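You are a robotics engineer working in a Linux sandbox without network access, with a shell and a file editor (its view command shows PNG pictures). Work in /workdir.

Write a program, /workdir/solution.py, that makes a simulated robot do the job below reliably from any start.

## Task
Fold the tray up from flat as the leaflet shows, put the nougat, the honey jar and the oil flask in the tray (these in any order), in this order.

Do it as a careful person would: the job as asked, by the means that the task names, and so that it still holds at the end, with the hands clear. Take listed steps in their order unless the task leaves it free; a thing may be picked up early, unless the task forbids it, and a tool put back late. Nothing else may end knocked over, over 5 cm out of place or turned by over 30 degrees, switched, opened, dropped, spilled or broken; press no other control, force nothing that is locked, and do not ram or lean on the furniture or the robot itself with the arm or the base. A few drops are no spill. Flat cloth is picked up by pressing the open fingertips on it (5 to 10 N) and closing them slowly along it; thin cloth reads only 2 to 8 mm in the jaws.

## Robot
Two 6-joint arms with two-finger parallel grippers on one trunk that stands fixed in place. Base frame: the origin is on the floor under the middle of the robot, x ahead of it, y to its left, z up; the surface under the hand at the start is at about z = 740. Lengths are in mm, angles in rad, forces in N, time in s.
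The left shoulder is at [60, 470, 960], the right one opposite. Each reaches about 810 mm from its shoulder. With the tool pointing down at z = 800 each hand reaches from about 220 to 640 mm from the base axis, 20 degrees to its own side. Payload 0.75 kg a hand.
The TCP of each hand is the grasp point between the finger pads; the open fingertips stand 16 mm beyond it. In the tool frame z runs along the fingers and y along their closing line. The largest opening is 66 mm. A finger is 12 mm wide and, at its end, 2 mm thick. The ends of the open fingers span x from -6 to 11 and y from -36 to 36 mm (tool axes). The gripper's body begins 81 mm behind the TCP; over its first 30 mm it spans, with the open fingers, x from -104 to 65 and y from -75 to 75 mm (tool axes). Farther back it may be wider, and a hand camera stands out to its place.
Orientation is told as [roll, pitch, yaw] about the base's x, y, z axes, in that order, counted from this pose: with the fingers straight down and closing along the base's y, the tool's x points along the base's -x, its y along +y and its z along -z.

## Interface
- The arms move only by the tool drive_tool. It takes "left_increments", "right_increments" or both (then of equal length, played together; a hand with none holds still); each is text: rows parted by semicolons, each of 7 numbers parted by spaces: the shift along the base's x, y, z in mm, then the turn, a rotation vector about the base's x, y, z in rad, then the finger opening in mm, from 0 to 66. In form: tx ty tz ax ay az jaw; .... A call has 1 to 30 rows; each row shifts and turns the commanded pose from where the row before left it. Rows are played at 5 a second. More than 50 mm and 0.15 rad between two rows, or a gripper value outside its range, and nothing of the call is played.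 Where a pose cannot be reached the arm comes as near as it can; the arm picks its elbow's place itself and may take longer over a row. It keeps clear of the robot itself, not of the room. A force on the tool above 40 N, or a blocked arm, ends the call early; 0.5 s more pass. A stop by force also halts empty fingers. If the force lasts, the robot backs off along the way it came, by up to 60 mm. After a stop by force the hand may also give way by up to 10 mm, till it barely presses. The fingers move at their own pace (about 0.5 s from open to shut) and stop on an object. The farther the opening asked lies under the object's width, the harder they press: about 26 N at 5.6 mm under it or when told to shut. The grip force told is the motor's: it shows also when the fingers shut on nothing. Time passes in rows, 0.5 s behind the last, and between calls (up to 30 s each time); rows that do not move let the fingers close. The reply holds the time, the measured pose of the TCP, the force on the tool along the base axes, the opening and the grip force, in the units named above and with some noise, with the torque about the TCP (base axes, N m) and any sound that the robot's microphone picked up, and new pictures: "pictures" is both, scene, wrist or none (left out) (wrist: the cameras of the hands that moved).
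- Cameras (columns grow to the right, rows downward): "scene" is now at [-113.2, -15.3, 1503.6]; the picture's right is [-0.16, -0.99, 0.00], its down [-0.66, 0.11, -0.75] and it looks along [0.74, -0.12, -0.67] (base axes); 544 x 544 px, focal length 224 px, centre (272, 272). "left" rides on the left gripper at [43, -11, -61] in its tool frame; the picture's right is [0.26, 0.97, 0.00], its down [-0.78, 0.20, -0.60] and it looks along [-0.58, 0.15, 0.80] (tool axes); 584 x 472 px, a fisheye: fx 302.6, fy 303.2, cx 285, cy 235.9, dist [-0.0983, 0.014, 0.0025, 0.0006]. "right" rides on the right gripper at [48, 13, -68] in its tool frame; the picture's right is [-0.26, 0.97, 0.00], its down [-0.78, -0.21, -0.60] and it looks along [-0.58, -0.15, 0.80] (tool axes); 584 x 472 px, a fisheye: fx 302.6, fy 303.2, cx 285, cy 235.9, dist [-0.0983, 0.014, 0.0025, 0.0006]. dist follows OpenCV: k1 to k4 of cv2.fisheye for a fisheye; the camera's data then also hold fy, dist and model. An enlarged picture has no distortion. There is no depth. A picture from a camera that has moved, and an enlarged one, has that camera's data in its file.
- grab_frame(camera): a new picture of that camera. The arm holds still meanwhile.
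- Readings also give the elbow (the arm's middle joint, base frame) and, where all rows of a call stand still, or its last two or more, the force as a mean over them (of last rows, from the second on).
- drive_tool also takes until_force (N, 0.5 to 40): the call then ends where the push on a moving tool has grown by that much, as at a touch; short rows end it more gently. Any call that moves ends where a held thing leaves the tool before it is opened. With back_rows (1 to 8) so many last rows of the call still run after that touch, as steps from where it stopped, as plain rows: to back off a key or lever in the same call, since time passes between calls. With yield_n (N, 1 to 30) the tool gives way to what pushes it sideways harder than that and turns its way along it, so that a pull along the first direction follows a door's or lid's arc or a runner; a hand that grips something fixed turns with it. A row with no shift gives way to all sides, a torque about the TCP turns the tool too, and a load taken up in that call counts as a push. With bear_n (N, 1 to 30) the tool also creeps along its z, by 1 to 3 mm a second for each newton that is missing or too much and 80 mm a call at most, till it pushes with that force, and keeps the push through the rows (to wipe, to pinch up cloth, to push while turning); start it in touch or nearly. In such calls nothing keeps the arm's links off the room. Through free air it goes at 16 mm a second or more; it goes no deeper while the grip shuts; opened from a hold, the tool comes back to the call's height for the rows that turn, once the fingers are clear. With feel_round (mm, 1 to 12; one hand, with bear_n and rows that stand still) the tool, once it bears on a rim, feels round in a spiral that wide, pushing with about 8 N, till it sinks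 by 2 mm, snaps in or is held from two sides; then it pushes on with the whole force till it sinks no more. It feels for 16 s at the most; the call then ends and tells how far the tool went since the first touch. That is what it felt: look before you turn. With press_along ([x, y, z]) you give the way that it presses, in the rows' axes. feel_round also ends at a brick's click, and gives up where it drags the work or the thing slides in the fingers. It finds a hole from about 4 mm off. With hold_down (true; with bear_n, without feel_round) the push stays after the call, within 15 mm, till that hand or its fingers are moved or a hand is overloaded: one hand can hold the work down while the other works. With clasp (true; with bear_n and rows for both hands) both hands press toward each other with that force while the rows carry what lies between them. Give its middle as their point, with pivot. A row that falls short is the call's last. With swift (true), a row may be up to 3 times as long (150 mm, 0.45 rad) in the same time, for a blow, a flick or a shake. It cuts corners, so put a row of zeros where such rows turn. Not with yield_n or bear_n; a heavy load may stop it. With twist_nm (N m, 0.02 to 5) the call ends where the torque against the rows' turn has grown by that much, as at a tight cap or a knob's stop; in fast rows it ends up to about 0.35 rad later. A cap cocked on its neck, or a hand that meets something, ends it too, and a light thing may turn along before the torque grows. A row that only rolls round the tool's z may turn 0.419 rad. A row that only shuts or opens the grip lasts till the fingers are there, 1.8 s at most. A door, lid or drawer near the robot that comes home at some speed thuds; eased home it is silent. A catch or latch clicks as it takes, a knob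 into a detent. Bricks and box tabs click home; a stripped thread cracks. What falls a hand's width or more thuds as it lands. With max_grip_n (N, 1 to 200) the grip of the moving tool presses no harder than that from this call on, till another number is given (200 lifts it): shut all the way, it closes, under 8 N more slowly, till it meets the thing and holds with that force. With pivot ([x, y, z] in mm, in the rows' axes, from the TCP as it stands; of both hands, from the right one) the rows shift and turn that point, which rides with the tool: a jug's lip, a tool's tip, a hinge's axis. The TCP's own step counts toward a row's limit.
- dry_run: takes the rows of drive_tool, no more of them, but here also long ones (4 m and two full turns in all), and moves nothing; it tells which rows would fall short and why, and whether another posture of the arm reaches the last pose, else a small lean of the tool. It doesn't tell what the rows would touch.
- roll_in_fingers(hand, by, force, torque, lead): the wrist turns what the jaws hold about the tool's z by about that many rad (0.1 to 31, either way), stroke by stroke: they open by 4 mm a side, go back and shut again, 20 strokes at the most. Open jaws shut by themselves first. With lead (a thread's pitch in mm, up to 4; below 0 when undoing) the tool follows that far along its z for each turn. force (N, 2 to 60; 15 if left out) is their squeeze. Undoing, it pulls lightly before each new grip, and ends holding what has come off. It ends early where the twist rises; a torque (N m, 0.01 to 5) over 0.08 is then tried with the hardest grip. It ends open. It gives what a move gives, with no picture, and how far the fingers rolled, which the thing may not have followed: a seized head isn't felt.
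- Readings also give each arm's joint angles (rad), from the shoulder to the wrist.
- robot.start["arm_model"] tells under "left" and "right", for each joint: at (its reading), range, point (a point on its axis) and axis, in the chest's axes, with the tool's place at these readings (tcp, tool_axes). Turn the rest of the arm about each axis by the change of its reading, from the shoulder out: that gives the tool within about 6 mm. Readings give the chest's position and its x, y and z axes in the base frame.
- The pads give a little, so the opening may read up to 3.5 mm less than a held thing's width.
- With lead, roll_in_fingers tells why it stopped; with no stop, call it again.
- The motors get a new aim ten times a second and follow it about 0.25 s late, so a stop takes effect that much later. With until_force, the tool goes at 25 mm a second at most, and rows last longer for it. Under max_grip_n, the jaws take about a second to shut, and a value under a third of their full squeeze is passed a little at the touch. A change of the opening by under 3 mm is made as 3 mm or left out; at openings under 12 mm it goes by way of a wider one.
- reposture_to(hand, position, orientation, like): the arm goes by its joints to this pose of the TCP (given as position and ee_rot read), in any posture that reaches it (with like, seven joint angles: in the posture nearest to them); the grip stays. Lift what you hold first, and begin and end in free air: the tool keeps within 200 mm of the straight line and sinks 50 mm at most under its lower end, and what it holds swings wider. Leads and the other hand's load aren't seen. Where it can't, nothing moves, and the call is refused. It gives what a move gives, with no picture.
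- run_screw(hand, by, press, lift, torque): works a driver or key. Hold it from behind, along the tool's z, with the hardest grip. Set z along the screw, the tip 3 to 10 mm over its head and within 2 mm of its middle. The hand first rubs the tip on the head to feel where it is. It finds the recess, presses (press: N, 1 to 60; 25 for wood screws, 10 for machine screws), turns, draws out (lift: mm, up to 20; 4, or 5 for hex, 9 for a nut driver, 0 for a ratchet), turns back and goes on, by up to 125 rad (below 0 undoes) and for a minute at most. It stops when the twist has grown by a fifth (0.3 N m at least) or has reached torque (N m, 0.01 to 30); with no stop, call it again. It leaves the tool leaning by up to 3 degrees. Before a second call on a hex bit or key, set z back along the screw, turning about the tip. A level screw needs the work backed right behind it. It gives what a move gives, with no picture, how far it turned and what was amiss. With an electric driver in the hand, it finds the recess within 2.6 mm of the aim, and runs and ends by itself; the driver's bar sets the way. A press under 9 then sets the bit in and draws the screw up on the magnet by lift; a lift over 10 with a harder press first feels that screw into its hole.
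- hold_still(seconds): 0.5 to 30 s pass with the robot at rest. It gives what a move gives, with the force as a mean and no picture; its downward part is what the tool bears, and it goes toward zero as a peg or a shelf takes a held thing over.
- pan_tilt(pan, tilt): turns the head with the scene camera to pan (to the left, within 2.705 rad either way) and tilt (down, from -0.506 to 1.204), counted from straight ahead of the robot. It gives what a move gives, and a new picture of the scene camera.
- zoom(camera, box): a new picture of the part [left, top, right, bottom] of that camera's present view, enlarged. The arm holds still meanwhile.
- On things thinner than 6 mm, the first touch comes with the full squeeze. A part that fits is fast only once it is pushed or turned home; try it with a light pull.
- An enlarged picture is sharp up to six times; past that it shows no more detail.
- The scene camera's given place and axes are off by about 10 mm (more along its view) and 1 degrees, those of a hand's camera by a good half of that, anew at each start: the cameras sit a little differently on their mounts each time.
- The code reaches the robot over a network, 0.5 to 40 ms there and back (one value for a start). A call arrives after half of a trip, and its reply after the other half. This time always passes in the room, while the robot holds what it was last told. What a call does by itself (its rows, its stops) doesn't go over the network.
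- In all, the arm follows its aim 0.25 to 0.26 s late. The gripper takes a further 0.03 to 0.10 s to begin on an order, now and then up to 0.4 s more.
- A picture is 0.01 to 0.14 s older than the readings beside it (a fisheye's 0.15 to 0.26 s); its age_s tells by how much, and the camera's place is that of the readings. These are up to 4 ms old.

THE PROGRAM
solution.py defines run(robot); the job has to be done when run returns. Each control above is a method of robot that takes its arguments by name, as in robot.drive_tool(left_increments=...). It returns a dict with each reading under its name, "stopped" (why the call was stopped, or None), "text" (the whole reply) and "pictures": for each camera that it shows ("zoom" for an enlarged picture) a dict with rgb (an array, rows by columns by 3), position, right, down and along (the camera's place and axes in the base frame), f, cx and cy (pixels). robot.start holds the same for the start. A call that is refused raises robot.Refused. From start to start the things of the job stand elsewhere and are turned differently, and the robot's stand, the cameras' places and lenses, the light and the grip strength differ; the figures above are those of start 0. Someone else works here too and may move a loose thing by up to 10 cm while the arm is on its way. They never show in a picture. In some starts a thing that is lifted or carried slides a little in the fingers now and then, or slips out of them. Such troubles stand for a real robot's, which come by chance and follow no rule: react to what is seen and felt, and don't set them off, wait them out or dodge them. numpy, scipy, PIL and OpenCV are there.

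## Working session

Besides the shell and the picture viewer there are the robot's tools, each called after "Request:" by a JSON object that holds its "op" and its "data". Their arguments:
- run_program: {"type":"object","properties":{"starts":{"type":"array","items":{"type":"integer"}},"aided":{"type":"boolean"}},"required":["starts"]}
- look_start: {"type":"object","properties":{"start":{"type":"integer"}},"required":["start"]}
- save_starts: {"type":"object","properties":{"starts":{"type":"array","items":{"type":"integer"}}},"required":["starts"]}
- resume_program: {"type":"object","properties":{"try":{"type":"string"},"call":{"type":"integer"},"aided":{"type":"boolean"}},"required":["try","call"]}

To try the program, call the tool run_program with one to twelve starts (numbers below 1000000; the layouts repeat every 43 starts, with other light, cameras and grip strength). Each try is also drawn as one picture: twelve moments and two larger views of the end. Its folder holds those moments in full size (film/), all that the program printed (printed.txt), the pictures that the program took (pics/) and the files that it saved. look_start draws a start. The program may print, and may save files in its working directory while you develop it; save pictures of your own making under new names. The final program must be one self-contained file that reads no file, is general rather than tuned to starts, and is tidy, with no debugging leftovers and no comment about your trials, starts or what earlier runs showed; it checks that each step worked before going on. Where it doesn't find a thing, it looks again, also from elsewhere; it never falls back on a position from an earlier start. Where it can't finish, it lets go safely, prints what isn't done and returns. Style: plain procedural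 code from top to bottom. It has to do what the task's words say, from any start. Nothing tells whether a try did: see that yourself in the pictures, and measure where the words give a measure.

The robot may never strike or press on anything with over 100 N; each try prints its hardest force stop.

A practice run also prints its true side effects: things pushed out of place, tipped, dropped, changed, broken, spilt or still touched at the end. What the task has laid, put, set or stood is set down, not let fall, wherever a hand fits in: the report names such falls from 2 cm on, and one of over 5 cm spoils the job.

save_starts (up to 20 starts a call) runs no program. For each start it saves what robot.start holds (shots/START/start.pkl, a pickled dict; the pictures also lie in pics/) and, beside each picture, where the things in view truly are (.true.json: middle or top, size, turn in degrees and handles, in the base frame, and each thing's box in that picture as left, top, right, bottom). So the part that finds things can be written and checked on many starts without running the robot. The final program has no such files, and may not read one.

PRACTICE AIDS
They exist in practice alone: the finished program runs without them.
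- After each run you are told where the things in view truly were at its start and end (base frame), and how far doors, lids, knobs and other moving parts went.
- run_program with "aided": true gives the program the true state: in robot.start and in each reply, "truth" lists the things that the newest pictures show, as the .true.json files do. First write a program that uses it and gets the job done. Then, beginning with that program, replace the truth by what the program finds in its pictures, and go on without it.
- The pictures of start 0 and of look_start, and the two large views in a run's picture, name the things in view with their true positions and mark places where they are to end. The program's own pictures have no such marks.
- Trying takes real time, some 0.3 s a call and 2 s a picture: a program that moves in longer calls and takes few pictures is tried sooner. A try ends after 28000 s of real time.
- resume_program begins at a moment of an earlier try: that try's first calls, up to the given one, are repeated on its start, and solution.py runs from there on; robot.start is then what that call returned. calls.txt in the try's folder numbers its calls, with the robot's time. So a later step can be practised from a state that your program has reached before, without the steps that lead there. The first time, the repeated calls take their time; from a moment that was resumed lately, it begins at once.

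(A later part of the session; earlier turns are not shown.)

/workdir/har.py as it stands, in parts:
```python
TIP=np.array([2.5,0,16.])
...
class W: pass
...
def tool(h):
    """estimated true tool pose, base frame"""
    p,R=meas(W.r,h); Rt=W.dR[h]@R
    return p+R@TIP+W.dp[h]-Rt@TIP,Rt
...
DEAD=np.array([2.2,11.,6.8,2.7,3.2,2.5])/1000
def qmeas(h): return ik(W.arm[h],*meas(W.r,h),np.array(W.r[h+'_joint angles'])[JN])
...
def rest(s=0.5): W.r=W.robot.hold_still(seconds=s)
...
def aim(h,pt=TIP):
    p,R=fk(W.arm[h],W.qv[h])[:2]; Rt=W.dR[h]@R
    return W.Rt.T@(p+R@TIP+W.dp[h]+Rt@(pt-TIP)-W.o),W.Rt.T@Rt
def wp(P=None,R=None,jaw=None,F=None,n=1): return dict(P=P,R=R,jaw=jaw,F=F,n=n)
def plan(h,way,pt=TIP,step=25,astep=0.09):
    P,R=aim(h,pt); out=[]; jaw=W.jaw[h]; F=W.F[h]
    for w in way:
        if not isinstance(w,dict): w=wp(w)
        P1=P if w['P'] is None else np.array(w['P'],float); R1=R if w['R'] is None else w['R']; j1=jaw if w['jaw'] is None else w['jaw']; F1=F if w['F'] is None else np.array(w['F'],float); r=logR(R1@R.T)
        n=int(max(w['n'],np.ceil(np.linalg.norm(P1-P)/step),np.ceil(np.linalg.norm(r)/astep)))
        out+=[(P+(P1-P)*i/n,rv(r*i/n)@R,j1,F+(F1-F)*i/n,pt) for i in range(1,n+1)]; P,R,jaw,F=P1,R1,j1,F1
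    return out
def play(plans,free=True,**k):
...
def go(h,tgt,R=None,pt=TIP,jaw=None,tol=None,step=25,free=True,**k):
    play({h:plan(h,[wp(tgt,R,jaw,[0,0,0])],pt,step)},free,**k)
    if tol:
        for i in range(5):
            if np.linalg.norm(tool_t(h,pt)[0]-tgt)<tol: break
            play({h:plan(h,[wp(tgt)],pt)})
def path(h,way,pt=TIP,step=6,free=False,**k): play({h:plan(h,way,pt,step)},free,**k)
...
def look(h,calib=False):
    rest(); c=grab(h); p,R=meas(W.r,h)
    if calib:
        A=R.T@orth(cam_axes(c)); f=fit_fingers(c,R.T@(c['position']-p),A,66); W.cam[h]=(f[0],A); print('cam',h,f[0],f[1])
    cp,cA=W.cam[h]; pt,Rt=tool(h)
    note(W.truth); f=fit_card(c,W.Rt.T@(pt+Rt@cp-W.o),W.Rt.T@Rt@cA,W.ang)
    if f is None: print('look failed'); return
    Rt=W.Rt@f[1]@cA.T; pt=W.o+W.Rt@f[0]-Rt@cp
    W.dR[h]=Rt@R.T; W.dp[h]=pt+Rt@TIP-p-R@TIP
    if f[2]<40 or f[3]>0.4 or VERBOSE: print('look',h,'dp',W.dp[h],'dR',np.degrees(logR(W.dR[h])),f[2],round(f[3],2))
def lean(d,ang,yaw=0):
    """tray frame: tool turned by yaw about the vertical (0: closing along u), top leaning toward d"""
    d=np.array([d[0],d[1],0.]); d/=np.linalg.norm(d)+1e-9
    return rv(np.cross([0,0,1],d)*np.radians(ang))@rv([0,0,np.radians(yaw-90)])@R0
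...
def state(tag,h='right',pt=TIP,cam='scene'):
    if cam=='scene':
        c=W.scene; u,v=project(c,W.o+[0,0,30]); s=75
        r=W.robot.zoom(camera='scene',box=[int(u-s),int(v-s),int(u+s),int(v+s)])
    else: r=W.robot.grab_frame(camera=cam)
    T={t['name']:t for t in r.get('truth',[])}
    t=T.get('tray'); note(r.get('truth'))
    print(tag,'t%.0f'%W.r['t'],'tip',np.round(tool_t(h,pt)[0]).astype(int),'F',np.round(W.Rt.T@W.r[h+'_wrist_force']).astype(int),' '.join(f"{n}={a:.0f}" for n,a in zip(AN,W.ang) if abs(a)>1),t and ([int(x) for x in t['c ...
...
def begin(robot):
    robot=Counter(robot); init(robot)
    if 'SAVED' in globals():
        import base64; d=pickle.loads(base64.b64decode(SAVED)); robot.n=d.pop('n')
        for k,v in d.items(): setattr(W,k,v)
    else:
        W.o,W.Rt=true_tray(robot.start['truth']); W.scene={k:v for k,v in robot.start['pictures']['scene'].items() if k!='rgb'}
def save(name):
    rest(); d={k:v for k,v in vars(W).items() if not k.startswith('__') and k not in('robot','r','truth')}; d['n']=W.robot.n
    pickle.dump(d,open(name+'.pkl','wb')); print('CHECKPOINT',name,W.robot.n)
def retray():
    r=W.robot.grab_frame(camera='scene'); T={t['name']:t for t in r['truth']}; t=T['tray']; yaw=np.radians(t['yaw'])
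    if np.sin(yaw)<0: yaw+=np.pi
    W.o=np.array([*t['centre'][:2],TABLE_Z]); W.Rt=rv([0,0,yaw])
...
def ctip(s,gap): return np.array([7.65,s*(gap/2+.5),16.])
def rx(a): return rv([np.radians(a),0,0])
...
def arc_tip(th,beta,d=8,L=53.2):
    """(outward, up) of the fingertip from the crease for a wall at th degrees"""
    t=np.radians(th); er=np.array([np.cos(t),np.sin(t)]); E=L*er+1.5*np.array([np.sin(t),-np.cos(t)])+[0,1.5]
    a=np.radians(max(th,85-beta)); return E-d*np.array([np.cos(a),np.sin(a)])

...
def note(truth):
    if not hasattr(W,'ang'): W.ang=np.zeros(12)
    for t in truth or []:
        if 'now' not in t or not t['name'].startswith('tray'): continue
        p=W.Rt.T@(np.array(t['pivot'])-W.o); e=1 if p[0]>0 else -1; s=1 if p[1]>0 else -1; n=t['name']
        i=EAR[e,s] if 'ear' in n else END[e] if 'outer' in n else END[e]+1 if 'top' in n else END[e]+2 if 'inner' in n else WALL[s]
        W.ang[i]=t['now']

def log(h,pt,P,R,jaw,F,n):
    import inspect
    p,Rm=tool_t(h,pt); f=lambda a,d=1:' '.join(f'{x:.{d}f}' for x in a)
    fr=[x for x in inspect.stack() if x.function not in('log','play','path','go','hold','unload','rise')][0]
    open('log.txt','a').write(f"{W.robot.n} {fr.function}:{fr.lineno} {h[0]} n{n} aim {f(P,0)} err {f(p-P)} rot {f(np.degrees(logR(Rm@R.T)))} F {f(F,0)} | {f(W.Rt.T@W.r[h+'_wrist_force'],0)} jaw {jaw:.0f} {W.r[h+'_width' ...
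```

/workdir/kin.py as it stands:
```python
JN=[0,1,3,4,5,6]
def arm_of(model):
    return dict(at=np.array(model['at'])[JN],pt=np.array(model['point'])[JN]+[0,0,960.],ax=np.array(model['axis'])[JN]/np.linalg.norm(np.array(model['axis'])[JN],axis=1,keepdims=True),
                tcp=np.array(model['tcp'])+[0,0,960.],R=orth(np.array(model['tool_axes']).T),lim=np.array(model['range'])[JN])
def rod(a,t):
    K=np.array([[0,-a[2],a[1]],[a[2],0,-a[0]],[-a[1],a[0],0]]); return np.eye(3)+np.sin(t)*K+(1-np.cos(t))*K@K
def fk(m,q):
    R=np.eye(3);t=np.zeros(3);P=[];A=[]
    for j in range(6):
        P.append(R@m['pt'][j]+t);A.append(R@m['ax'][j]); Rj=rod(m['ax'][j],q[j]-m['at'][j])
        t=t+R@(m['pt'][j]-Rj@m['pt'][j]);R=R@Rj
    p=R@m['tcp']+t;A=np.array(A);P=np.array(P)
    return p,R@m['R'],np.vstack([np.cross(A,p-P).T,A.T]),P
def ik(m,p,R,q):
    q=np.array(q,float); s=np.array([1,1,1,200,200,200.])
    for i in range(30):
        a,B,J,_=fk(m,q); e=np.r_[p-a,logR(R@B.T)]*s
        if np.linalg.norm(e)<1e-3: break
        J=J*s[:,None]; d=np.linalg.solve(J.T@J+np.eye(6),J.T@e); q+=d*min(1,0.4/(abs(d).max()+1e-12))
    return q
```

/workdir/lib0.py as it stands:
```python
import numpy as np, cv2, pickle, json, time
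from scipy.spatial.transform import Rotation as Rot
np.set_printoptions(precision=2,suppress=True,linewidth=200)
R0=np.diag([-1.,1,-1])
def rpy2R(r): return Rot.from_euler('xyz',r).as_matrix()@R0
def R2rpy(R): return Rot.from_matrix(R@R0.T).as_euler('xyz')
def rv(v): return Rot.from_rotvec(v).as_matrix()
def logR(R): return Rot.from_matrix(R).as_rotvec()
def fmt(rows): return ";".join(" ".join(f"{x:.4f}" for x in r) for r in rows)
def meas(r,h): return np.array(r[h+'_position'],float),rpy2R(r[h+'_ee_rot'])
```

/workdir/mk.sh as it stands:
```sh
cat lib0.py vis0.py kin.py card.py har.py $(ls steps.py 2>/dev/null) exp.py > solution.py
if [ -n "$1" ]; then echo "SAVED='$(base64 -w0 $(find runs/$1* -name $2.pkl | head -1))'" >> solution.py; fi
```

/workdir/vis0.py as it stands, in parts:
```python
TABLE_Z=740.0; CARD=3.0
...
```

View /workdir/tmp/m.png

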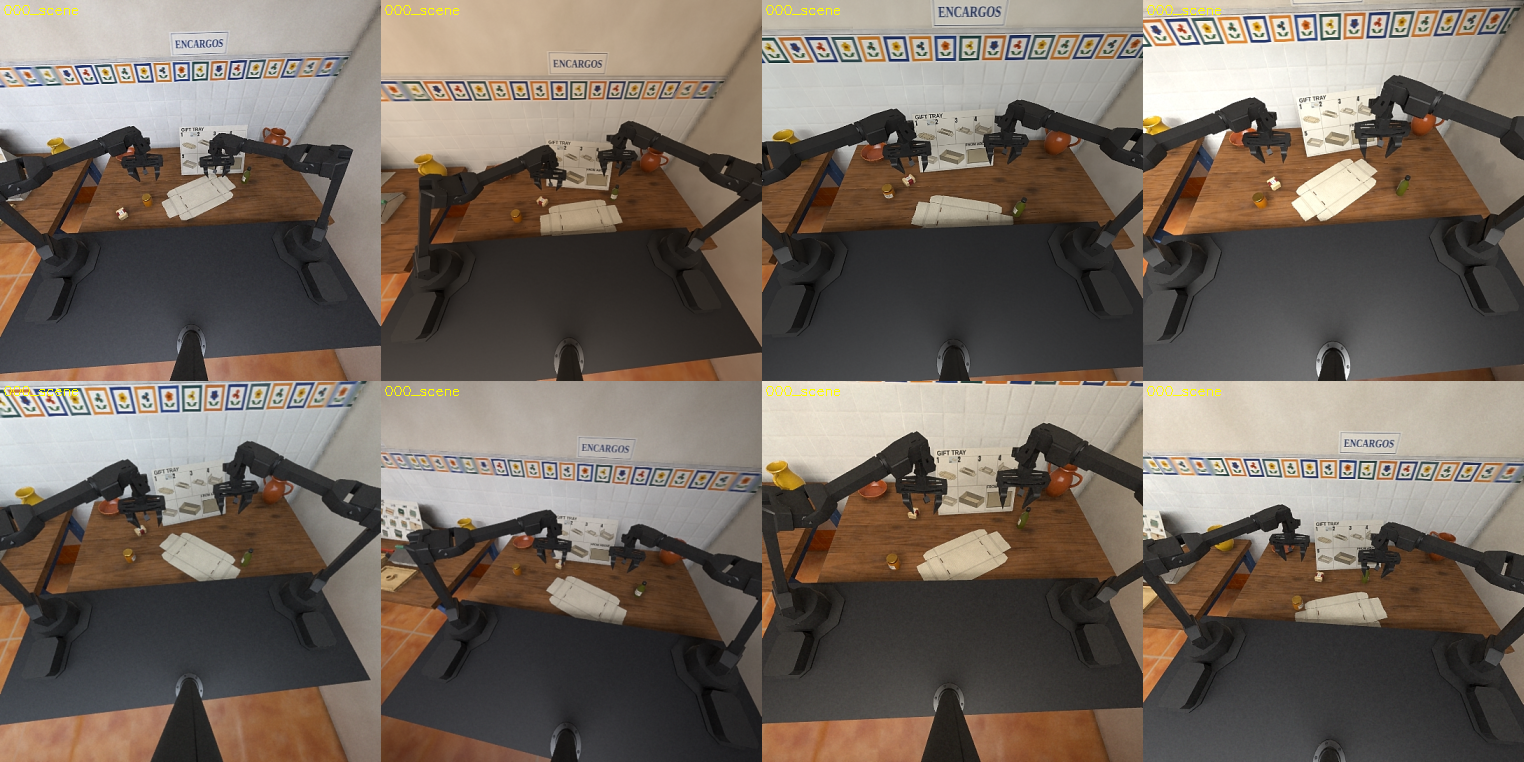

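```bash
cd /workdir && cat >> har.py <<'E'
def settle(h):
    c=W.qv[h]+W.s[h]+W.l[h]; q=qmeas(h); W.qv[h]=q; W.s[h]=np.clip(c-q,-DEAD,DEAD); W.l[h]=c-q-W.s[h]
def both(ways,pts,step=6,free=False,**k): play({h:plan(h,ways[h],pts[h],step) for h in ways},free,**k)
def press(hs,N,pts,z=3):
    both({h:[wp([*aim(h,pts[h])[0][:2],z-1],n=2),wp(F=[0,0,-N*.4])] for h in hs},pts,4)
    for h in hs: settle(h)
    both({h:[wp(F=[0,0,-N],n=2)] for h in hs},pts)
def true_pose():
    r=W.robot.grab_frame(camera='scene'); T={t['name']:t for t in r['truth']}; note(r['truth']); t=T['tray']; yaw=np.radians(t['yaw'])
    A=[];B=[]
    for n,x in T.items():
        if 'pivot' in x and 'ear' not in n and 'top' not in n and 'inner' not in n:
            p=np.array(x['pivot'][:2]); q=(W.Rt.T@(np.array(x['pivot'])-W.o))[:2]; A.append(p)
    if np.sin(yaw)<0: yaw+=np.pi
    return np.array([*t['centre'][:2],TABLE_Z]),rv([0,0,yaw])
E
cat > steps.py <<'E'
L,Rr='left','right'; SIDE={L:1,Rr:-1}; HAND={1:L,-1:Rr}; OTHER={L:Rr,Rr:L}
def across(h,s=1,tilt=0,ang=22):
    """closing along v, leaning to its own end, and by tilt toward side s"""
    return rx(-s*tilt)@lean([SIDE[h],0],ang,-90*SIDE[h])
def fin(R,s,gap=66): return ctip(np.sign(R[1,1])*s,gap)
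CT=np.array([7.65,0,16.])
def unload(h,pt=TIP): settle(h); path(h,[wp(F=[0,0,0],n=2)],pt)
def rise(h,z=90,pt=TIP,jaw=None):
    settle(h); P=aim(h,pt)[0]; path(h,[wp(F=[0,0,0]),wp([P[0],P[1],P[2]+6],n=2),wp([P[0],P[1],max(z,P[2]+6)],jaw=jaw)],pt,25,free=True)
def slide(x=360,y=0):
    retray(); v=np.clip((W.o[0]-370)*.7,-93,93); v=0 if abs(v)<45 else 93*np.sign(v)
    P={h:np.array([145.*SIDE[h],v,3]) for h in SIDE}; pts={h:CT for h in SIDE}
    yaw0=np.arctan2(W.Rt[1,0],W.Rt[0,0]); back=rv([0,0,np.pi/2-yaw0])
    R={h:back@lean([SIDE[h],0],15,-50*SIDE[h]) for h in SIDE}
    both({h:[wp(P[h]+[0,0,70],R[h],0)] for h in SIDE},pts,25,True); both({h:[wp(P[h]+[0,0,8])] for h in SIDE},pts,25,True)
    press(SIDE,9,pts)
    for it in range(3):
        for h in SIDE: settle(h)
        o,Rt=true_pose(); o=W.Rt.T@(o-W.o); yaw=np.pi/2-np.arctan2(Rt[1,0],Rt[0,0]); goal=W.Rt.T@(np.array([x,y,TABLE_Z])-W.o)
        print('slide',goal-o,np.degrees(yaw))
        if np.linalg.norm(goal-o)<6 and abs(yaw)<0.03: break
        ways={}
        n=int(max(np.linalg.norm(goal-o),abs(yaw)*170)/8)+2
        for h in SIDE:
            p=aim(h,CT)[0]; pp=[o+(goal-o)*t+rv([0,0,yaw*t])@(p-o) for t in np.linspace(0,1,n+1)]
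            ways[h]=[wp(b,F=(b-a)/np.linalg.norm(b-a)*4.5+[0,0,-9]) for a,b in zip(pp,pp[1:])]+[wp(F=[0,0,-9])]
        both(ways,pts,20)
    for h in SIDE: rise(h,60,CT)
    retray()
def shut(h,jaw,N,pt=TIP):
    path(h,[wp(jaw=jaw,n=1)],pt,max_grip_n=N); return W.r[h+'_width']
def relay(s):
    R={L:across(L,s,3),Rr:across(Rr,s,2)}; pin={h:fin(R[h],-s) for h in SIDE}; P={h:np.array([75.*SIDE[h],59*s,0]) for h in SIDE}
    both({h:[wp(P[h]+[0,0,90],R[h],66),wp(P[h]+[0,0,35])] for h in SIDE},pin,25,True)
    for h in SIDE: look(h)
    both({h:[wp(P[h]+[0,0,9])] for h in SIDE},pin,15,True)
    both({h:[wp(P[h]+[0,0,9])] for h in SIDE},pin,15,True)
    press([L],16,pin)
    g=shut(L,36,7); settle(L); pa=fin(R[L],-s,g)
    path(L,[wp(R=rx(6.5*s)@R[L],F=[0,0,-16],n=3)],pa); state('liftA',L,pa); print(g,W.r['left_width'])
    press([Rr],16,pin)
    g=shut(Rr,36,12); settle(Rr); pb=fin(R[Rr],-s,g); print(g)
    path(L,[wp(jaw=W.r['left_width']+4,F=[0,0,-5])],pa); rise(L,60,jaw=66)
    holder(L,[55,-10*s],across(L),0)
    path(Rr,[wp(R=rx(35*s)@R[Rr],F=[0,0,-16],n=8),wp(n=8)],pb); state('liftB',Rr,pb); print(W.r['right_width'])
    path(Rr,[wp(R=rx(12*s)@R[Rr],n=5),wp(jaw=g+4,F=[0,0,-4])],pb); settle(Rr)
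    path(Rr,[wp([-75,62*s,12],F=[0,0,0],n=2),wp(jaw=66,n=2)],pb,free=True); state('free',Rr,pb)
def holder(h,P,R,z=80,N=22):
    path(h,[wp([P[0],P[1],max(z,40)],R,0),wp([P[0],P[1],8])],CT,25,True); press([h],N,{h:CT})
def raise_wall(s,top=128):
    B=across(Rr,s,0); u=-35; pout=fin(B,s)
    go(Rr,[u,127*s,9],B,pout); look(Rr); go(Rr,[u,125*s,7],B,pout)
    P=lambda th,d=10:[u,s*(66.5+arc_tip(th,0,d)[0]),arc_tip(th,0,d)[1]]
    Ft=lambda th,f:[0,-s*f*np.sin(np.radians(max(th,70))),f*np.cos(np.radians(max(th,70)))]
    path(Rr,[wp(P(18),F=Ft(18,5),n=2)]+[wp(P(t),F=Ft(t,5)) for t in np.linspace(25,top,12)],pout,step=12); rest(6); state('top',Rr,pout)
    path(Rr,[wp(P(t),F=[0,0,0]) for t in np.linspace(top,60,6)],pout,step=12,free=True); rise(Rr,90); state('back',Rr,pout)
E
cat > exp.py <<'E'
def run(robot):
    begin(robot)
    for h in SIDE:
        go(h,[120*SIDE[h],0,130],lean([SIDE[h],0],10,-60*SIDE[h])); look(h,True)
    slide(); save('slid')
    for s in(1,-1):
        relay(s); raise_wall(s); rise(L); retray()
        save('wall%d'%s)
E
sh mk.sh
```

```text
(no output)
```

Request:
{"op": "run_program", "data": {"starts": [14], "aided": true}}

```text
start 14: the program ran to its end; ended at 123 s after 97 calls; force stops 0; side effects: none; picture: runs/027_start14/film.png
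truly, at the start (base frame, mm): tray middle [375.0, 17.0, 741.0], turned -72.0 degrees; nougat middle [591.0, 193.0, 756.0], turned -134.0 degrees; tray inside top [379.0, 18.0, 743.0], turned -72.0 degrees; honey jar middle [378.0, 412.0, 772.0], turned -175.0 degrees; oil flask middle [362.0, -396.0, 803.0], turned -42.0 degrees; tray front wall middle [287.0, -12.0, 741.0], turned to 0.0 degrees (shut 90.0, open 0.0); tray right front ear middle [333.0, -149.0, 741.0], turned to 0.0 degrees (shut 90.0, open 0.0); tray left wall top middle [321.0, 183.0, 741.0], turned to 0.0 degrees (shut 90.0, open 0.0); tray left inner wall middle [312.0, 211.0, 741.0], turned to 0.0 degrees (shut 90.0, open 0.0); tray left outer wall middle [330.0, 155.0, 741.0], turned to 0.0 degrees (shut 90.0, open 0.0); tray left front ear middle [243.0, 126.0, 741.0], turned to 0.0 degrees (shut 90.0, open 0.0); tray right outer wall middle [421.0, -121.0, 741.0], turned to 0.0 degrees (shut 90.0, open 0.0); tray right wall top middle [430.0, -149.0, 741.0], turned to 0.0 degrees (shut 90.0, open 0.0); tray left back ear middle [418.0, 183.0, 741.0], turned to 0.0 degrees (shut 90.0, open 0.0); tray right inner wall middle [439.0, -177.0, 741.0], turned to 0.0 degrees (shut 90.0, open 0.0); tray right back ear middle [508.0, -92.0, 741.0], turned to 0.0 degrees (shut 90.0, open 0.0)
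truly, at the end (base frame, mm): tray middle [359.0, 1.0, 741.0], turned -89.0 degrees; nougat middle [591.0, 193.0, 756.0], turned -134.0 degrees; tray inside top [363.0, 1.0, 743.0], turned -89.0 degrees; honey jar middle [378.0, 412.0, 772.0], turned -175.0 degrees; oil flask middle [362.0, -396.0, 803.0], turned -42.0 degrees; tray back wall middle [452.0, 3.0, 743.0], turned to 2.5 degrees (shut 90.0, open 0.0); tray left outer wall middle [355.0, 146.0, 742.0], turned to 0.6 degrees (shut 90.0, open 0.0); tray front wall middle [266.0, -2.0, 742.0], turned to 0.0 degrees (shut 90.0, open 0.0); tray right back ear middle [454.0, -142.0, 743.0], turned to 0.0 degrees (shut 90.0, open 0.0); tray left front ear middle [264.0, 143.0, 742.0], turned to 0.1 degrees (shut 90.0, open 0.0); tray left wall top middle [355.0, 175.0, 742.0], turned to 0.1 degrees (shut 90.0, open 0.0); tray right outer wall middle [362.0, -144.0, 742.0], turned to 0.1 degrees (shut 90.0, open 0.0); tray left back ear middle [447.0, 147.0, 743.0], turned to 0.0 degrees (shut 90.0, open 0.0); tray left inner wall middle [354.0, 205.0, 743.0], turned to -0.0 degrees (shut 90.0, open 0.0); tray right wall top middle [363.0, -174.0, 742.0], turned to 0.1 degrees (shut 90.0, open 0.0); tray right inner wall middle [364.0, -203.0, 742.0], turned to -0.0 degrees (shut 90.0, open 0.0)
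truly, parts that move: tray front wall turns from 90 (shut) to 0 (open) degrees: 0 at the start, 0 to 5.2 on the way, 0 at the end; tray right front ear turns from 90 (shut) to 0 (open) degrees: 0 at the start, 0 to 0 on the way, 0 at the end; tray left wall top turns from 90 (shut) to 0 (open) degrees: 0 at the start, 0 to 0.2 on the way, 0.1 at the end; tray left inner wall turns from 90 (shut) to 0 (open) degrees: 0 at the start, 0 to 0 on the way, -0 at the end; tray left outer wall turns from 90 (shut) to 0 (open) degrees: 0 at the start, 0 to 0.7 on the way, 0.6 at the end; tray left front ear turns from 90 (shut) to 0 (open) degrees: 0 at the start, 0 to 0.1 on the way, 0.1 at the end; tray right outer wall turns from 90 (shut) to 0 (open) degrees: 0 at the start, 0 to 0.1 on the way, 0.1 at the end; tray right wall top turns from 90 (shut) to 0 (open) degrees: 0 at the start, 0 to 0.1 on the way, 0.1 at the end
cam left [ 43.9  -12.63 -66.74] 63
cam right [ 48.03  13.88 -70.36] 44
slide [-11.53  19.52   0.  ] -18.0
slide [0.59 5.06 0.  ] -3.999999999999993
slide [1.57 1.59 0.  ] -2.0000000000000027
CHECKPOINT slid 21
liftA t34 tip [74 70  1] F [ 0  1 12] N=5 ([355, -1, 742], -89.0, 0)
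54.9 53.6
53.4
liftB t50 tip [-78  72  -7] F [-4  4  3]  ([355, -1, 741], -89.0, 0)
35.9
free t53 tip [-70  60  17] F [-1  1 -4]  ([355, -1, 741], -89.0, 0)
top t66 tip [-41  30  33] F [-4  3  1]  ([355, -1, 741], -89.0, 0)
back t70 tip [-33  92  85] F [-1  0 -3]  ([355, -1, 741], -89.0, 0)
CHECKPOINT wall1 59
liftA t84 tip [ 76 -63   3] F [-2 -4 14] F=6 ([357, 0, 741], -89.0, 0)
59.1 58.2
58.5
liftB t99 tip [-70 -51  -4] F [ 1  3 12] F=2 ([359, 0, 741], -89.0, 0)
34.8
free t103 tip [-79 -67   7] F [ 4 -6 -1] F=2 ([359, 0, 741], -89.0, 0)
top t116 tip [-31 -29  30] F [ 3 -3 -2] F=2 ([359, 0, 741], -89.0, 0)
back t120 tip [-33 -95  81] F [ 0  0 -4] F=2 ([359, 0, 741], -89.0, 0)
CHECKPOINT wall-1 97
```

```bash
cd /workdir && sed -i "s/'hold','unload','rise')/'hold','unload','both')/" har.py; cat > lg.sh <<'E'
f=$(find runs/$1* -name log.txt|head -1); awk -v a=$2 -v b=$3 '$1>=a && $1<=b' $f | sed 's/:[0-9]* / /'
E
sh lg.sh 027 22 50; sh lg.sh 027 66 88
```

```text
22 both l n12 aim 75 59 35 err 1.5 -2.1 3.5 rot 0.3 0.4 -0.1 F 0 0 0 | -2 -1 3 jaw 66 66.0 0 
22 both r n12 aim -75 59 35 err 1.5 -1.7 1.3 rot 0.4 -0.2 0.3 F 0 0 0 | 2 -0 2 jaw 66 66.0 0 
27 both l n3 aim 75 59 9 err 0.6 0.4 -2.6 rot 0.2 -0.1 -0.0 F 0 0 0 | 4 2 3 jaw 66 66.0 0 
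27 both r n3 aim -75 59 9 err 1.1 0.2 -0.5 rot 0.0 -0.1 -0.1 F 0 0 0 | 1 -1 2 jaw 66 66.0 0 
28 both l n1 aim 75 59 9 err -0.3 -0.4 -1.7 rot -0.1 -0.3 0.2 F 0 0 0 | 1 1 -3 jaw 66 66.0 0 
28 both r n1 aim -75 59 9 err 0.2 -0.0 -0.8 rot 0.1 -0.3 -0.3 F 0 0 0 | 5 -2 -2 jaw 66 66.0 0 
29 both l n3 aim 75 59 2 err -1.4 0.4 1.6 rot 0.2 0.5 0.1 F 0 0 -6 | 6 2 13 jaw 66 66.0 0 
30 both l n2 aim 73 59 4 err 1.6 0.4 -1.1 rot 0.9 0.1 1.4 F 0 0 -16 | -2 -2 12 jaw 66 65.7 0 
31 shut l n1 aim 68 92 4 err 0.1 5.1 -0.7 rot 0.5 -0.0 -0.1 F 0 0 -16 | -0 1 14 jaw 36 54.9 4 
32 relay l n3 aim 73 70 2 err 1.2 0.6 -1.0 rot -0.0 0.4 -0.5 F 0 0 -16 | 0 1 12 jaw 36 53.6 6 
34 both r n3 aim -75 59 2 err -1.6 -0.3 -0.2 rot 0.1 -0.0 -0.6 F 0 0 -6 | -1 0 16 jaw 66 66.0 0 
35 both r n2 aim -76 59 2 err -0.2 0.2 -0.1 rot 0.2 -0.0 -0.2 F 0 0 -16 | -2 -2 15 jaw 66 66.0 0 
36 shut r n1 aim -71 92 3 err 1.1 4.1 -0.1 rot -0.3 0.1 1.3 F 0 0 -16 | -3 3 15 jaw 36 53.4 7 
37 relay l n1 aim 73 70 2 err 1.2 2.2 -1.0 rot 0.4 0.1 -0.4 F 0 0 -5 | 3 3 6 jaw 57 57.2 0 
38 relay l n5 aim 70 100 60 err -1.7 0.1 -0.6 rot 0.2 0.4 -0.1 F 0 0 0 | -1 1 -4 jaw 66 66.0 0 
39 holder l n7 aim 55 -10 8 err 0.9 -0.4 1.0 rot -0.1 0.5 0.1 F 0 0 0 | 0 0 2 jaw 0 18.1 0 
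40 both l n3 aim 56 -10 2 err 0.5 1.3 -0.7 rot 0.2 -0.2 0.2 F 0 0 -9 | 0 1 10 jaw 0 0.8 0 
41 both l n2 aim 56 -9 1 err -0.0 -0.1 -0.1 rot -0.1 0.1 0.0 F 0 0 -22 | -2 -1 24 jaw 0 0.8 0 
42 relay r n16 aim -74 69 2 err -3.6 3.5 -8.4 rot -0.2 0.9 -0.3 F 0 0 -16 | -4 4 3 jaw 36 35.9 0 
44 relay r n6 aim -74 69 2 err -0.6 1.8 -0.0 rot -0.3 -0.2 0.3 F 0 0 -4 | 2 -2 -4 jaw 57 56.9 0 
45 relay r n5 aim -75 62 12 err 4.9 -2.4 4.5 rot -0.8 -1.1 0.1 F 0 0 0 | -1 1 -4 jaw 66 65.9 0 
47 raise_wall r n2 aim -35 127 9 err 3.1 0.2 4.1 rot -0.4 -0.5 0.1 F 0 0 0 | -4 2 1 jaw 66 65.9 0 
50 raise_wall r n1 aim -35 125 7 err 1.9 -1.3 2.5 rot -0.7 -0.3 0.0 F 0 0 0 | 2 -0 3 jaw 66 65.9 0 
66 both l n1 aim 75 -59 9 err 1.6 2.5 -2.6 rot 0.4 -0.2 0.0 F 0 0 0 | 6 7 2 jaw 66 65.8 0 
66 both r n1 aim -75 -59 9 err -0.2 0.2 -0.2 rot 0.2 0.1 0.0 F 0 0 0 | -3 3 0 jaw 66 65.9 0 
67 both l n3 aim 77 -56 2 err 0.0 -1.4 0.5 rot -0.2 0.3 -0.0 F 0 0 -6 | 2 1 8 jaw 66 65.3 0 
68 both l n2 aim 77 -58 3 err 0.6 -0.2 -0.2 rot -0.1 -0.1 -0.4 F 0 0 -16 | 5 6 22 jaw 66 65.1 0 
69 shut l n1 aim 72 -91 3 err 0.2 -2.1 -0.2 rot -0.2 0.2 -0.3 F 0 0 -16 | -1 -2 20 jaw 36 59.1 5 
70 relay l n3 aim 77 -64 2 err -0.7 0.5 0.6 rot 0.1 0.0 0.0 F 0 0 -16 | -2 -4 14 jaw 36 58.2 7 
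72 both r n3 aim -75 -59 2 err 0.2 -1.2 0.0 rot 0.2 -0.3 0.1 F 0 0 -6 | -7 9 16 jaw 66 65.8 0 
73 both r n2 aim -75 -60 2 err 0.1 -0.2 -0.3 rot 0.0 -0.1 -0.0 F 0 0 -16 | -3 3 26 jaw 66 65.7 0 
74 shut r n1 aim -69 -93 2 err -0.1 -1.0 -0.3 rot 0.1 -0.2 -0.3 F 0 0 -16 | -2 1 24 jaw 36 58.5 7 
75 relay l n1 aim 77 -64 2 err -0.6 -1.4 0.8 rot -0.3 0.3 0.1 F 0 0 -5 | -1 -2 4 jaw 62 62.1 0 
76 relay l n5 aim 72 -95 60 err -1.5 -0.5 -5.8 rot 0.5 -0.2 -0.4 F 0 0 0 | -0 0 -4 jaw 66 66.0 0 
77 holder l n7 aim 55 10 8 err -2.5 -1.3 9.4 rot -1.0 0.6 0.1 F 0 0 0 | -2 -1 2 jaw 0 33.1 0 
78 both l n5 aim 53 9 2 err -1.2 2.1 1.1 rot -0.1 0.1 -0.1 F 0 0 -9 | 1 2 13 jaw 0 1.6 3 
79 both l n2 aim 51 11 3 err -0.2 -0.0 -0.2 rot -0.1 0.0 -0.0 F 0 0 -22 | -4 -2 23 jaw 0 0.0 21 
80 relay r n16 aim -75 -65 2 err 4.7 13.9 -5.2 rot 0.7 0.1 1.7 F 0 0 -16 | 1 3 12 jaw 36 34.8 0 
82 relay r n6 aim -75 -65 2 err -2.2 -13.2 4.4 rot -0.9 -1.0 -1.5 F 0 0 -4 | -0 -2 10 jaw 62 61.4 0 
83 relay r n5 aim -75 -62 12 err -4.1 -4.8 -5.1 rot 0.1 -0.0 -0.4 F 0 0 0 | 4 -6 -1 jaw 66 65.7 0 
85 raise_wall r n3 aim -35 -127 9 err 2.6 6.7 -1.5 rot 0.0 -0.0 0.2 F 0 0 0 | -4 5 2 jaw 66 65.8 0 
88 raise_wall r n1 aim -35 -125 7 err 1.5 1.4 -0.8 rot 0.3 -0.0 0.4 F 0 0 0 | -5 6 2 jaw 66 65.8 0 
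```

```bash
cd /workdir && python3 - <<'E'
s=open('steps.py').read()
s=s.replace("g=shut(L,36,7)","g=shut(L,44,7)").replace("g=shut(Rr,36,12); settle(Rr); pb=fin(R[Rr],-s,g); print(g)","g=shut(Rr,44,7); g=shut(Rr,g-4,12); settle(Rr); pb=fin(R[Rr],-s,g); print(g)")
s=s.replace("""    path(Rr,[wp(R=rx(35*s)@R[Rr],F=[0,0,-16],n=8),wp(n=8)],pb); state('liftB',Rr,pb); print(W.r['right_width'])
""","""    for a in(10,20,30,35):
        path(Rr,[wp(R=rx(a*s)@R[Rr],F=[0,-2*s,-18],n=2)],pb); state('liftB',Rr,pb)
    rest(2)
""")
open('steps.py','w').write(s)
E
cat > exp.py <<'E'
def run(robot):
    begin(robot)
    for s in(1,-1):
        relay(s); raise_wall(s); rise(L); retray()
        save('wall%d'%s)
E
sh mk.sh 027 slid
```

```text
(no output)
```

Request:
{"op": "resume_program", "data": {"try": "runs/027_start14", "call": 21, "aided": true}}

```text
start 14: the program crashed; ended at 104 s after 77 calls; force stops 0; side effects: wg tray is still touched; wg tray back is still touched; picture: runs/028_start14/film.png
truly, at the start (base frame, mm): tray middle [375.0, 17.0, 741.0], turned -72.0 degrees; nougat middle [591.0, 193.0, 756.0], turned -134.0 degrees; tray inside top [379.0, 18.0, 743.0], turned -72.0 degrees; honey jar middle [378.0, 412.0, 772.0], turned -175.0 degrees; oil flask middle [362.0, -396.0, 803.0], turned -42.0 degrees; tray front wall middle [287.0, -12.0, 741.0], turned to 0.0 degrees (shut 90.0, open 0.0); tray right front ear middle [333.0, -149.0, 741.0], turned to 0.0 degrees (shut 90.0, open 0.0); tray left wall top middle [321.0, 183.0, 741.0], turned to 0.0 degrees (shut 90.0, open 0.0); tray left inner wall middle [312.0, 211.0, 741.0], turned to 0.0 degrees (shut 90.0, open 0.0); tray left outer wall middle [330.0,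 155.0, 741.0], turned to 0.0 degrees (shut 90.0, open 0.0); tray left front ear middle [243.0, 126.0, 741.0], turned to 0.0 degrees (shut 90.0, open 0.0); tray right outer wall middle [421.0, -121.0, 741.0], turned to 0.0 degrees (shut 90.0, open 0.0); tray right wall top middle [430.0, -149.0, 741.0], turned to 0.0 degrees (shut 90.0, open 0.0); tray left back ear middle [418.0, 183.0, 741.0], turned to 0.0 degrees (shut 90.0, open 0.0); tray right inner wall middle [439.0, -177.0, 741.0], turned to 0.0 degrees (shut 90.0, open 0.0); tray right back ear middle [508.0, -92.0, 741.0], turned to 0.0 degrees (shut 90.0, open 0.0)
truly, at the end (base frame, mm): tray middle [356.0, 0.0, 741.0], turned -89.0 degrees; nougat middle [591.0, 193.0, 756.0], turned -134.0 degrees; tray inside top [360.0, 0.0, 743.0], turned -89.0 degrees; honey jar middle [378.0, 412.0, 772.0], turned -175.0 degrees; oil flask middle [362.0, -396.0, 803.0], turned -42.0 degrees; tray right back ear middle [452.0, -142.0, 742.0], turned to 0.0 degrees (shut 90.0, open 0.0); tray back wall middle [450.0, 2.0, 742.0], turned to 0.8 degrees (shut 90.0, open 0.0); tray front wall middle [263.0, -2.0, 742.0], turned to 1.3 degrees (shut 90.0, open 0.0); tray left outer wall middle [353.0, 145.0, 742.0], turned to 0.0 degrees (shut 90.0, open 0.0); tray right outer wall middle [360.0, -145.0, 742.0], turned to 0.1 degrees (shut 90.0, open 0.0); tray left front ear middle [261.0, 142.0, 742.0], turned to 0.0 degrees (shut 90.0, open 0.0); tray left wall top middle [352.0, 175.0, 742.0], turned to 0.1 degrees (shut 90.0, open 0.0); tray right wall top middle [361.0, -175.0, 742.0], turned to 0.1 degrees (shut 90.0, open 0.0); tray left back ear middle [445.0, 147.0, 742.0], turned to 0.0 degrees (shut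 90.0, open 0.0); tray left inner wall middle [352.0, 204.0, 742.0], turned to -0.0 degrees (shut 90.0, open 0.0); tray right inner wall middle [361.0, -204.0, 742.0], turned to -0.0 degrees (shut 90.0, open 0.0)
truly, parts that move: tray front wall turns from 90 (shut) to 0 (open) degrees: 0 at the start, 0 to 1.4 on the way, 1.3 at the end; tray right front ear turns from 90 (shut) to 0 (open) degrees: 0 at the start, 0 to 0 on the way, 0 at the end; tray left wall top turns from 90 (shut) to 0 (open) degrees: 0 at the start, 0 to 0.2 on the way, 0.1 at the end; tray left inner wall turns from 90 (shut) to 0 (open) degrees: 0 at the start, 0 to 0 on the way, -0 at the end; tray left outer wall turns from 90 (shut) to 0 (open) degrees: 0 at the start, 0 to 0 on the way, 0 at the end; tray left front ear turns from 90 (shut) to 0 (open) degrees: 0 at the start, 0 to 0 on the way, 0 at the end; tray right outer wall turns from 90 (shut) to 0 (open) degrees: 0 at the start, 0 to 0.1 on the way, 0.1 at the end; tray right wall top turns from 90 (shut) to 0 (open) degrees: 0 at the start, 0 to 0.1 on the way, 0.1 at the end
liftA t34 tip [75 62  1] F [ 3  1 15]  ([356, -1, 741], -89.0, 0)
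60.5 54.2
56.9
liftB t46 tip [-80  65  -1] F [-6  3 11] N=1 ([354, 0, 741], -89.0, 0)
liftB t47 tip [-81  65  -3] F [-5  3  8] N=1 ([354, 0, 741], -89.0, 0)
liftB t48 tip [-82  66  -5] F [-6  5  6] N=1 ([354, 0, 741], -89.0, 0)
liftB t49 tip [-83  66  -6] F [-4  4  2] N=1 ([354, 0, 741], -89.0, 0)
free t54 tip [-70  59  17] F [-1  0 -5] N=1 ([354, 0, 741], -89.0, 0)
top t67 tip [-41  32  34] F [-3  4  0] N=1 ([354, 0, 741], -89.0, 0)
back t70 tip [-33  94  87] F [ 1  0 -4] N=1 ([354, 0, 741], -89.0, 0)
CHECKPOINT wall1 67
liftA t85 tip [ 75 -54   3] F [ 0  1 18] N=1 ([356, 1, 742], -89.0, 0)
62.4 47.1
62.8
liftB t98 tip [-72 -60   4] F [ 2 -4 16] N=1 ([356, 0, 741], -89.0, 0)
liftB t98 tip [-70 -58   6] F [ 3 -3 17] N=1 ([356, 0, 741], -89.0, 0)
liftB t100 tip [-66 -53   7] F [ 0  2 15] N=1 ([356, 0, 741], -89.0, 0)
liftB t101 tip [-70 -52   2] F [-2  2 12] N=1 ([356, 0, 741], -89.0, 0)
Traceback (most recent call last):
  File "solution.py", line 421, in run
    relay(s); raise_wall(s); rise(L); retray()
    ~~~~~^^^
  File "solution.py", line 407, in relay
    path(Rr,[wp(R=rx(12*s)@R[Rr],n=5),wp(jaw=g+4,F=[0,0,-4])],pb); settle(Rr)
    ~~~~^^^^^^^^^^^^^^^^^^^^^^^^^^^^^^^^^^^^^^^^^^^^^^^^^^^^^^^^^
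  File "solution.py", line 268, in path
    def path(h,way,pt=TIP,step=6,free=False,**k): play({h:plan(h,way,pt,step)},free,**k)
                                                  ~~~~^^^^^^^^^^^^^^^^^^^^^^^^^^^^^^^^^^
  File "solution.py", line 254, in play
    W.r=W.robot.drive_tool(**{h+'_increments':fmt(r[i:i+30]) for h,r in rows.items()},**k)
        ~~~~~~~~~~~~~~~~~~^^^^^^^^^^^^^^^^^^^^^^^^^^^^^^^^^^^^^^^^^^^^^^^^^^^^^^^^^^^^^^^^
  File "solution.py", line 303, in g
    out=f(**a); s.n+=1; return out
Refused: 66.8 is not a number from 0 to 66
```

```bash
cd /workdir && sh lg.sh 028 28 46; sh lg.sh 028 74 86
```

```text
28 relay l n1 aim 75 59 9 err -1.4 -0.7 0.2 rot 0.0 0.1 -0.1 F 0 0 0 | 3 3 0 jaw 66 66.0 0 
28 relay r n1 aim -75 59 9 err -1.1 0.2 -2.3 rot 0.1 0.2 -0.1 F 0 0 0 | -1 2 1 jaw 66 66.0 0 
29 press l n3 aim 74 58 2 err -1.0 -0.3 0.9 rot 0.5 0.4 1.3 F 0 0 -6 | 5 3 14 jaw 66 66.0 1 
30 press l n2 aim 73 58 3 err 1.5 0.2 -1.0 rot 0.8 0.1 1.2 F 0 0 -16 | 0 -2 17 jaw 66 65.7 0 
31 shut l n1 aim 67 91 3 err 0.3 2.2 -0.5 rot 0.7 -0.1 0.7 F 0 0 -16 | 0 1 20 jaw 44 60.5 4 
32 relay l n3 aim 73 63 2 err 1.2 -1.4 -1.0 rot -0.1 0.3 0.3 F 0 0 -16 | 3 1 15 jaw 44 54.2 0 
34 press r n3 aim -76 59 2 err -1.2 0.6 -0.4 rot 0.3 0.2 -0.1 F 0 0 -6 | -2 1 11 jaw 66 66.0 0 
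35 press r n2 aim -77 60 2 err -0.1 0.0 -0.1 rot 0.0 -0.1 -0.1 F 0 0 -16 | -0 -1 15 jaw 66 66.0 0 
36 shut r n1 aim -72 93 2 err 0.1 0.3 0.0 rot -0.2 -0.1 0.2 F 0 0 -16 | 0 0 14 jaw 44 60.2 2 
37 shut r n1 aim -72 93 2 err 0.5 2.3 -0.1 rot -0.3 0.0 0.6 F 0 0 -16 | -1 1 14 jaw 56 56.9 4 
38 relay l n1 aim 73 63 2 err 1.6 -3.1 -1.4 rot 0.2 -0.0 0.4 F 0 0 -5 | 1 -0 6 jaw 48 47.8 0 
39 rise l n5 aim 70 90 60 err -0.7 -0.3 -2.6 rot 0.2 0.0 0.6 F 0 0 0 | -1 0 -4 jaw 66 66.0 0 
40 holder l n7 aim 55 -10 8 err 5.1 2.9 -3.3 rot 1.0 -0.3 0.3 F 0 0 0 | 4 3 3 jaw 0 39.0 0 
41 press l n3 aim 60 -7 2 err -1.1 -3.3 -0.9 rot -0.3 0.3 0.1 F 0 0 -9 | 2 0 8 jaw 0 17.0 2 
42 press l n2 aim 59 -10 1 err 1.7 -0.6 -0.3 rot 0.0 -0.1 0.1 F 0 0 -22 | -6 -5 16 jaw 0 0.0 14 
43 relay r n2 aim -76 66 1 err -3.2 -1.1 -2.8 rot -0.5 0.4 -0.3 F 0 -2 -18 | -6 3 11 jaw 56 55.1 0 
45 relay r n2 aim -76 66 1 err -5.0 -1.1 -4.8 rot -0.2 0.4 -0.9 F 0 -2 -18 | -5 3 8 jaw 56 55.1 0 
74 relay l n1 aim 75 -59 9 err 0.4 1.0 -3.2 rot 0.2 -0.2 0.1 F 0 0 0 | 6 6 2 jaw 66 66.0 0 
74 relay r n1 aim -75 -59 9 err -1.0 0.8 -2.1 rot -0.1 -0.1 -0.1 F 0 0 0 | -4 5 2 jaw 66 66.0 0 
75 press l n3 aim 75 -58 2 err -0.3 0.1 0.4 rot 0.1 -0.1 0.1 F 0 0 -6 | 9 9 15 jaw 66 65.3 0 
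76 press l n2 aim 75 -58 2 err 0.3 -0.1 -0.1 rot -0.1 -0.2 -0.3 F 0 0 -16 | 6 7 23 jaw 66 65.1 0 
77 shut l n1 aim 70 -91 3 err 0.4 -1.0 0.1 rot -0.4 -0.2 -0.2 F 0 0 -16 | -1 -2 22 jaw 44 62.4 5 
78 relay l n3 aim 76 -61 2 err -0.6 6.7 0.3 rot 0.7 -0.3 -0.0 F 0 0 -16 | -0 1 18 jaw 44 47.1 2 
80 press r n3 aim -76 -58 2 err 1.6 -2.7 0.0 rot -0.0 -0.2 -0.4 F 0 0 -6 | -1 2 5 jaw 66 65.9 0 
81 press r n2 aim -74 -61 2 err -0.1 -0.1 -0.5 rot 0.5 0.2 -0.6 F 0 0 -16 | -0 -1 19 jaw 66 66.0 0 
82 shut r n1 aim -69 -94 3 err -0.5 0.3 -0.9 rot 0.6 0.2 -0.6 F 0 0 -16 | 1 -1 21 jaw 44 64.7 4 
83 shut r n1 aim -69 -94 3 err -0.5 0.7 -0.8 rot 0.6 0.3 -0.6 F 0 0 -16 | -1 3 21 jaw 61 62.8 6 
84 relay l n1 aim 76 -61 2 err -0.6 5.7 0.5 rot 0.3 -0.2 -0.5 F 0 0 -5 | 2 4 5 jaw 48 48.6 1 
85 rise l n5 aim 70 -86 60 err 3.8 1.1 -10.0 rot 0.5 -0.8 0.2 F 0 0 0 | -0 0 -4 jaw 66 66.0 0 
86 holder l n6 aim 55 10 8 err -1.1 -0.2 7.5 rot -0.5 0.3 -0.5 F 0 0 0 | -0 -0 2 jaw 0 42.4 0 
```

```bash
cd /workdir && cat > exp.py <<'E'
def run(robot):
    begin(robot)
    D=[]; rng=np.random.default_rng(1)
    for h in SIDE:
        go(h,[120*SIDE[h],0,130],lean([SIDE[h],0],10,-60*SIDE[h])); look(h,True)
    slide()
    for h in SIDE:
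        e=SIDE[h]; go(OTHER[h],[-200*e,0,200],lean([-e,0],15,40*e))
        poses=[([75*e,s*90,z],across(h,s,t)) for s,t,z in((1,0,40),(1,-20,50),(1,-35,60),(1,0,120),(-1,0,120),(-1,0,40),(-1,-20,50),(-1,-35,60))]
        poses+=[([u*e,v,z],lean([e,0],a,-y*e)) for u,v,z,a,y in((60,0,100,22,90),(60,0,100,22,45),(60,0,100,25,0),(150,0,80,0,0),(200,0,60,30,0),(150,0,90,40,0),(100,0,120,-10,0),(160,60,70,15,45),(160,-60,70,15,45),(200,0,150,0,60),(0,0,150,15,30),(220,-60,120,0,90))]
        for P,R in poses:
            go(h,P,R); look(h); p,Rm=tool(h); cp,cA=W.cam[h]
            D.append(dict(h=h,q=qmeas(h),p=p,R=Rm,F=W.r[h+'_wrist_force'],fit=W.fit[2:4],sd=W.fit[5],s=W.s[h].copy()))
        go(h,[200*e,0,200],lean([e,0],15,-40*e))
    pickle.dump(dict(D=D,arm=W.arm,cam=W.cam,o=W.o,Rt=W.Rt),open('calib.pkl','wb'))
E
sed -i "s/    if f is None: print('look failed'); return/    if f is None: print('look failed'); return\n    W.fit=f/" har.py; sh mk.sh
```

```text
(no output)
```

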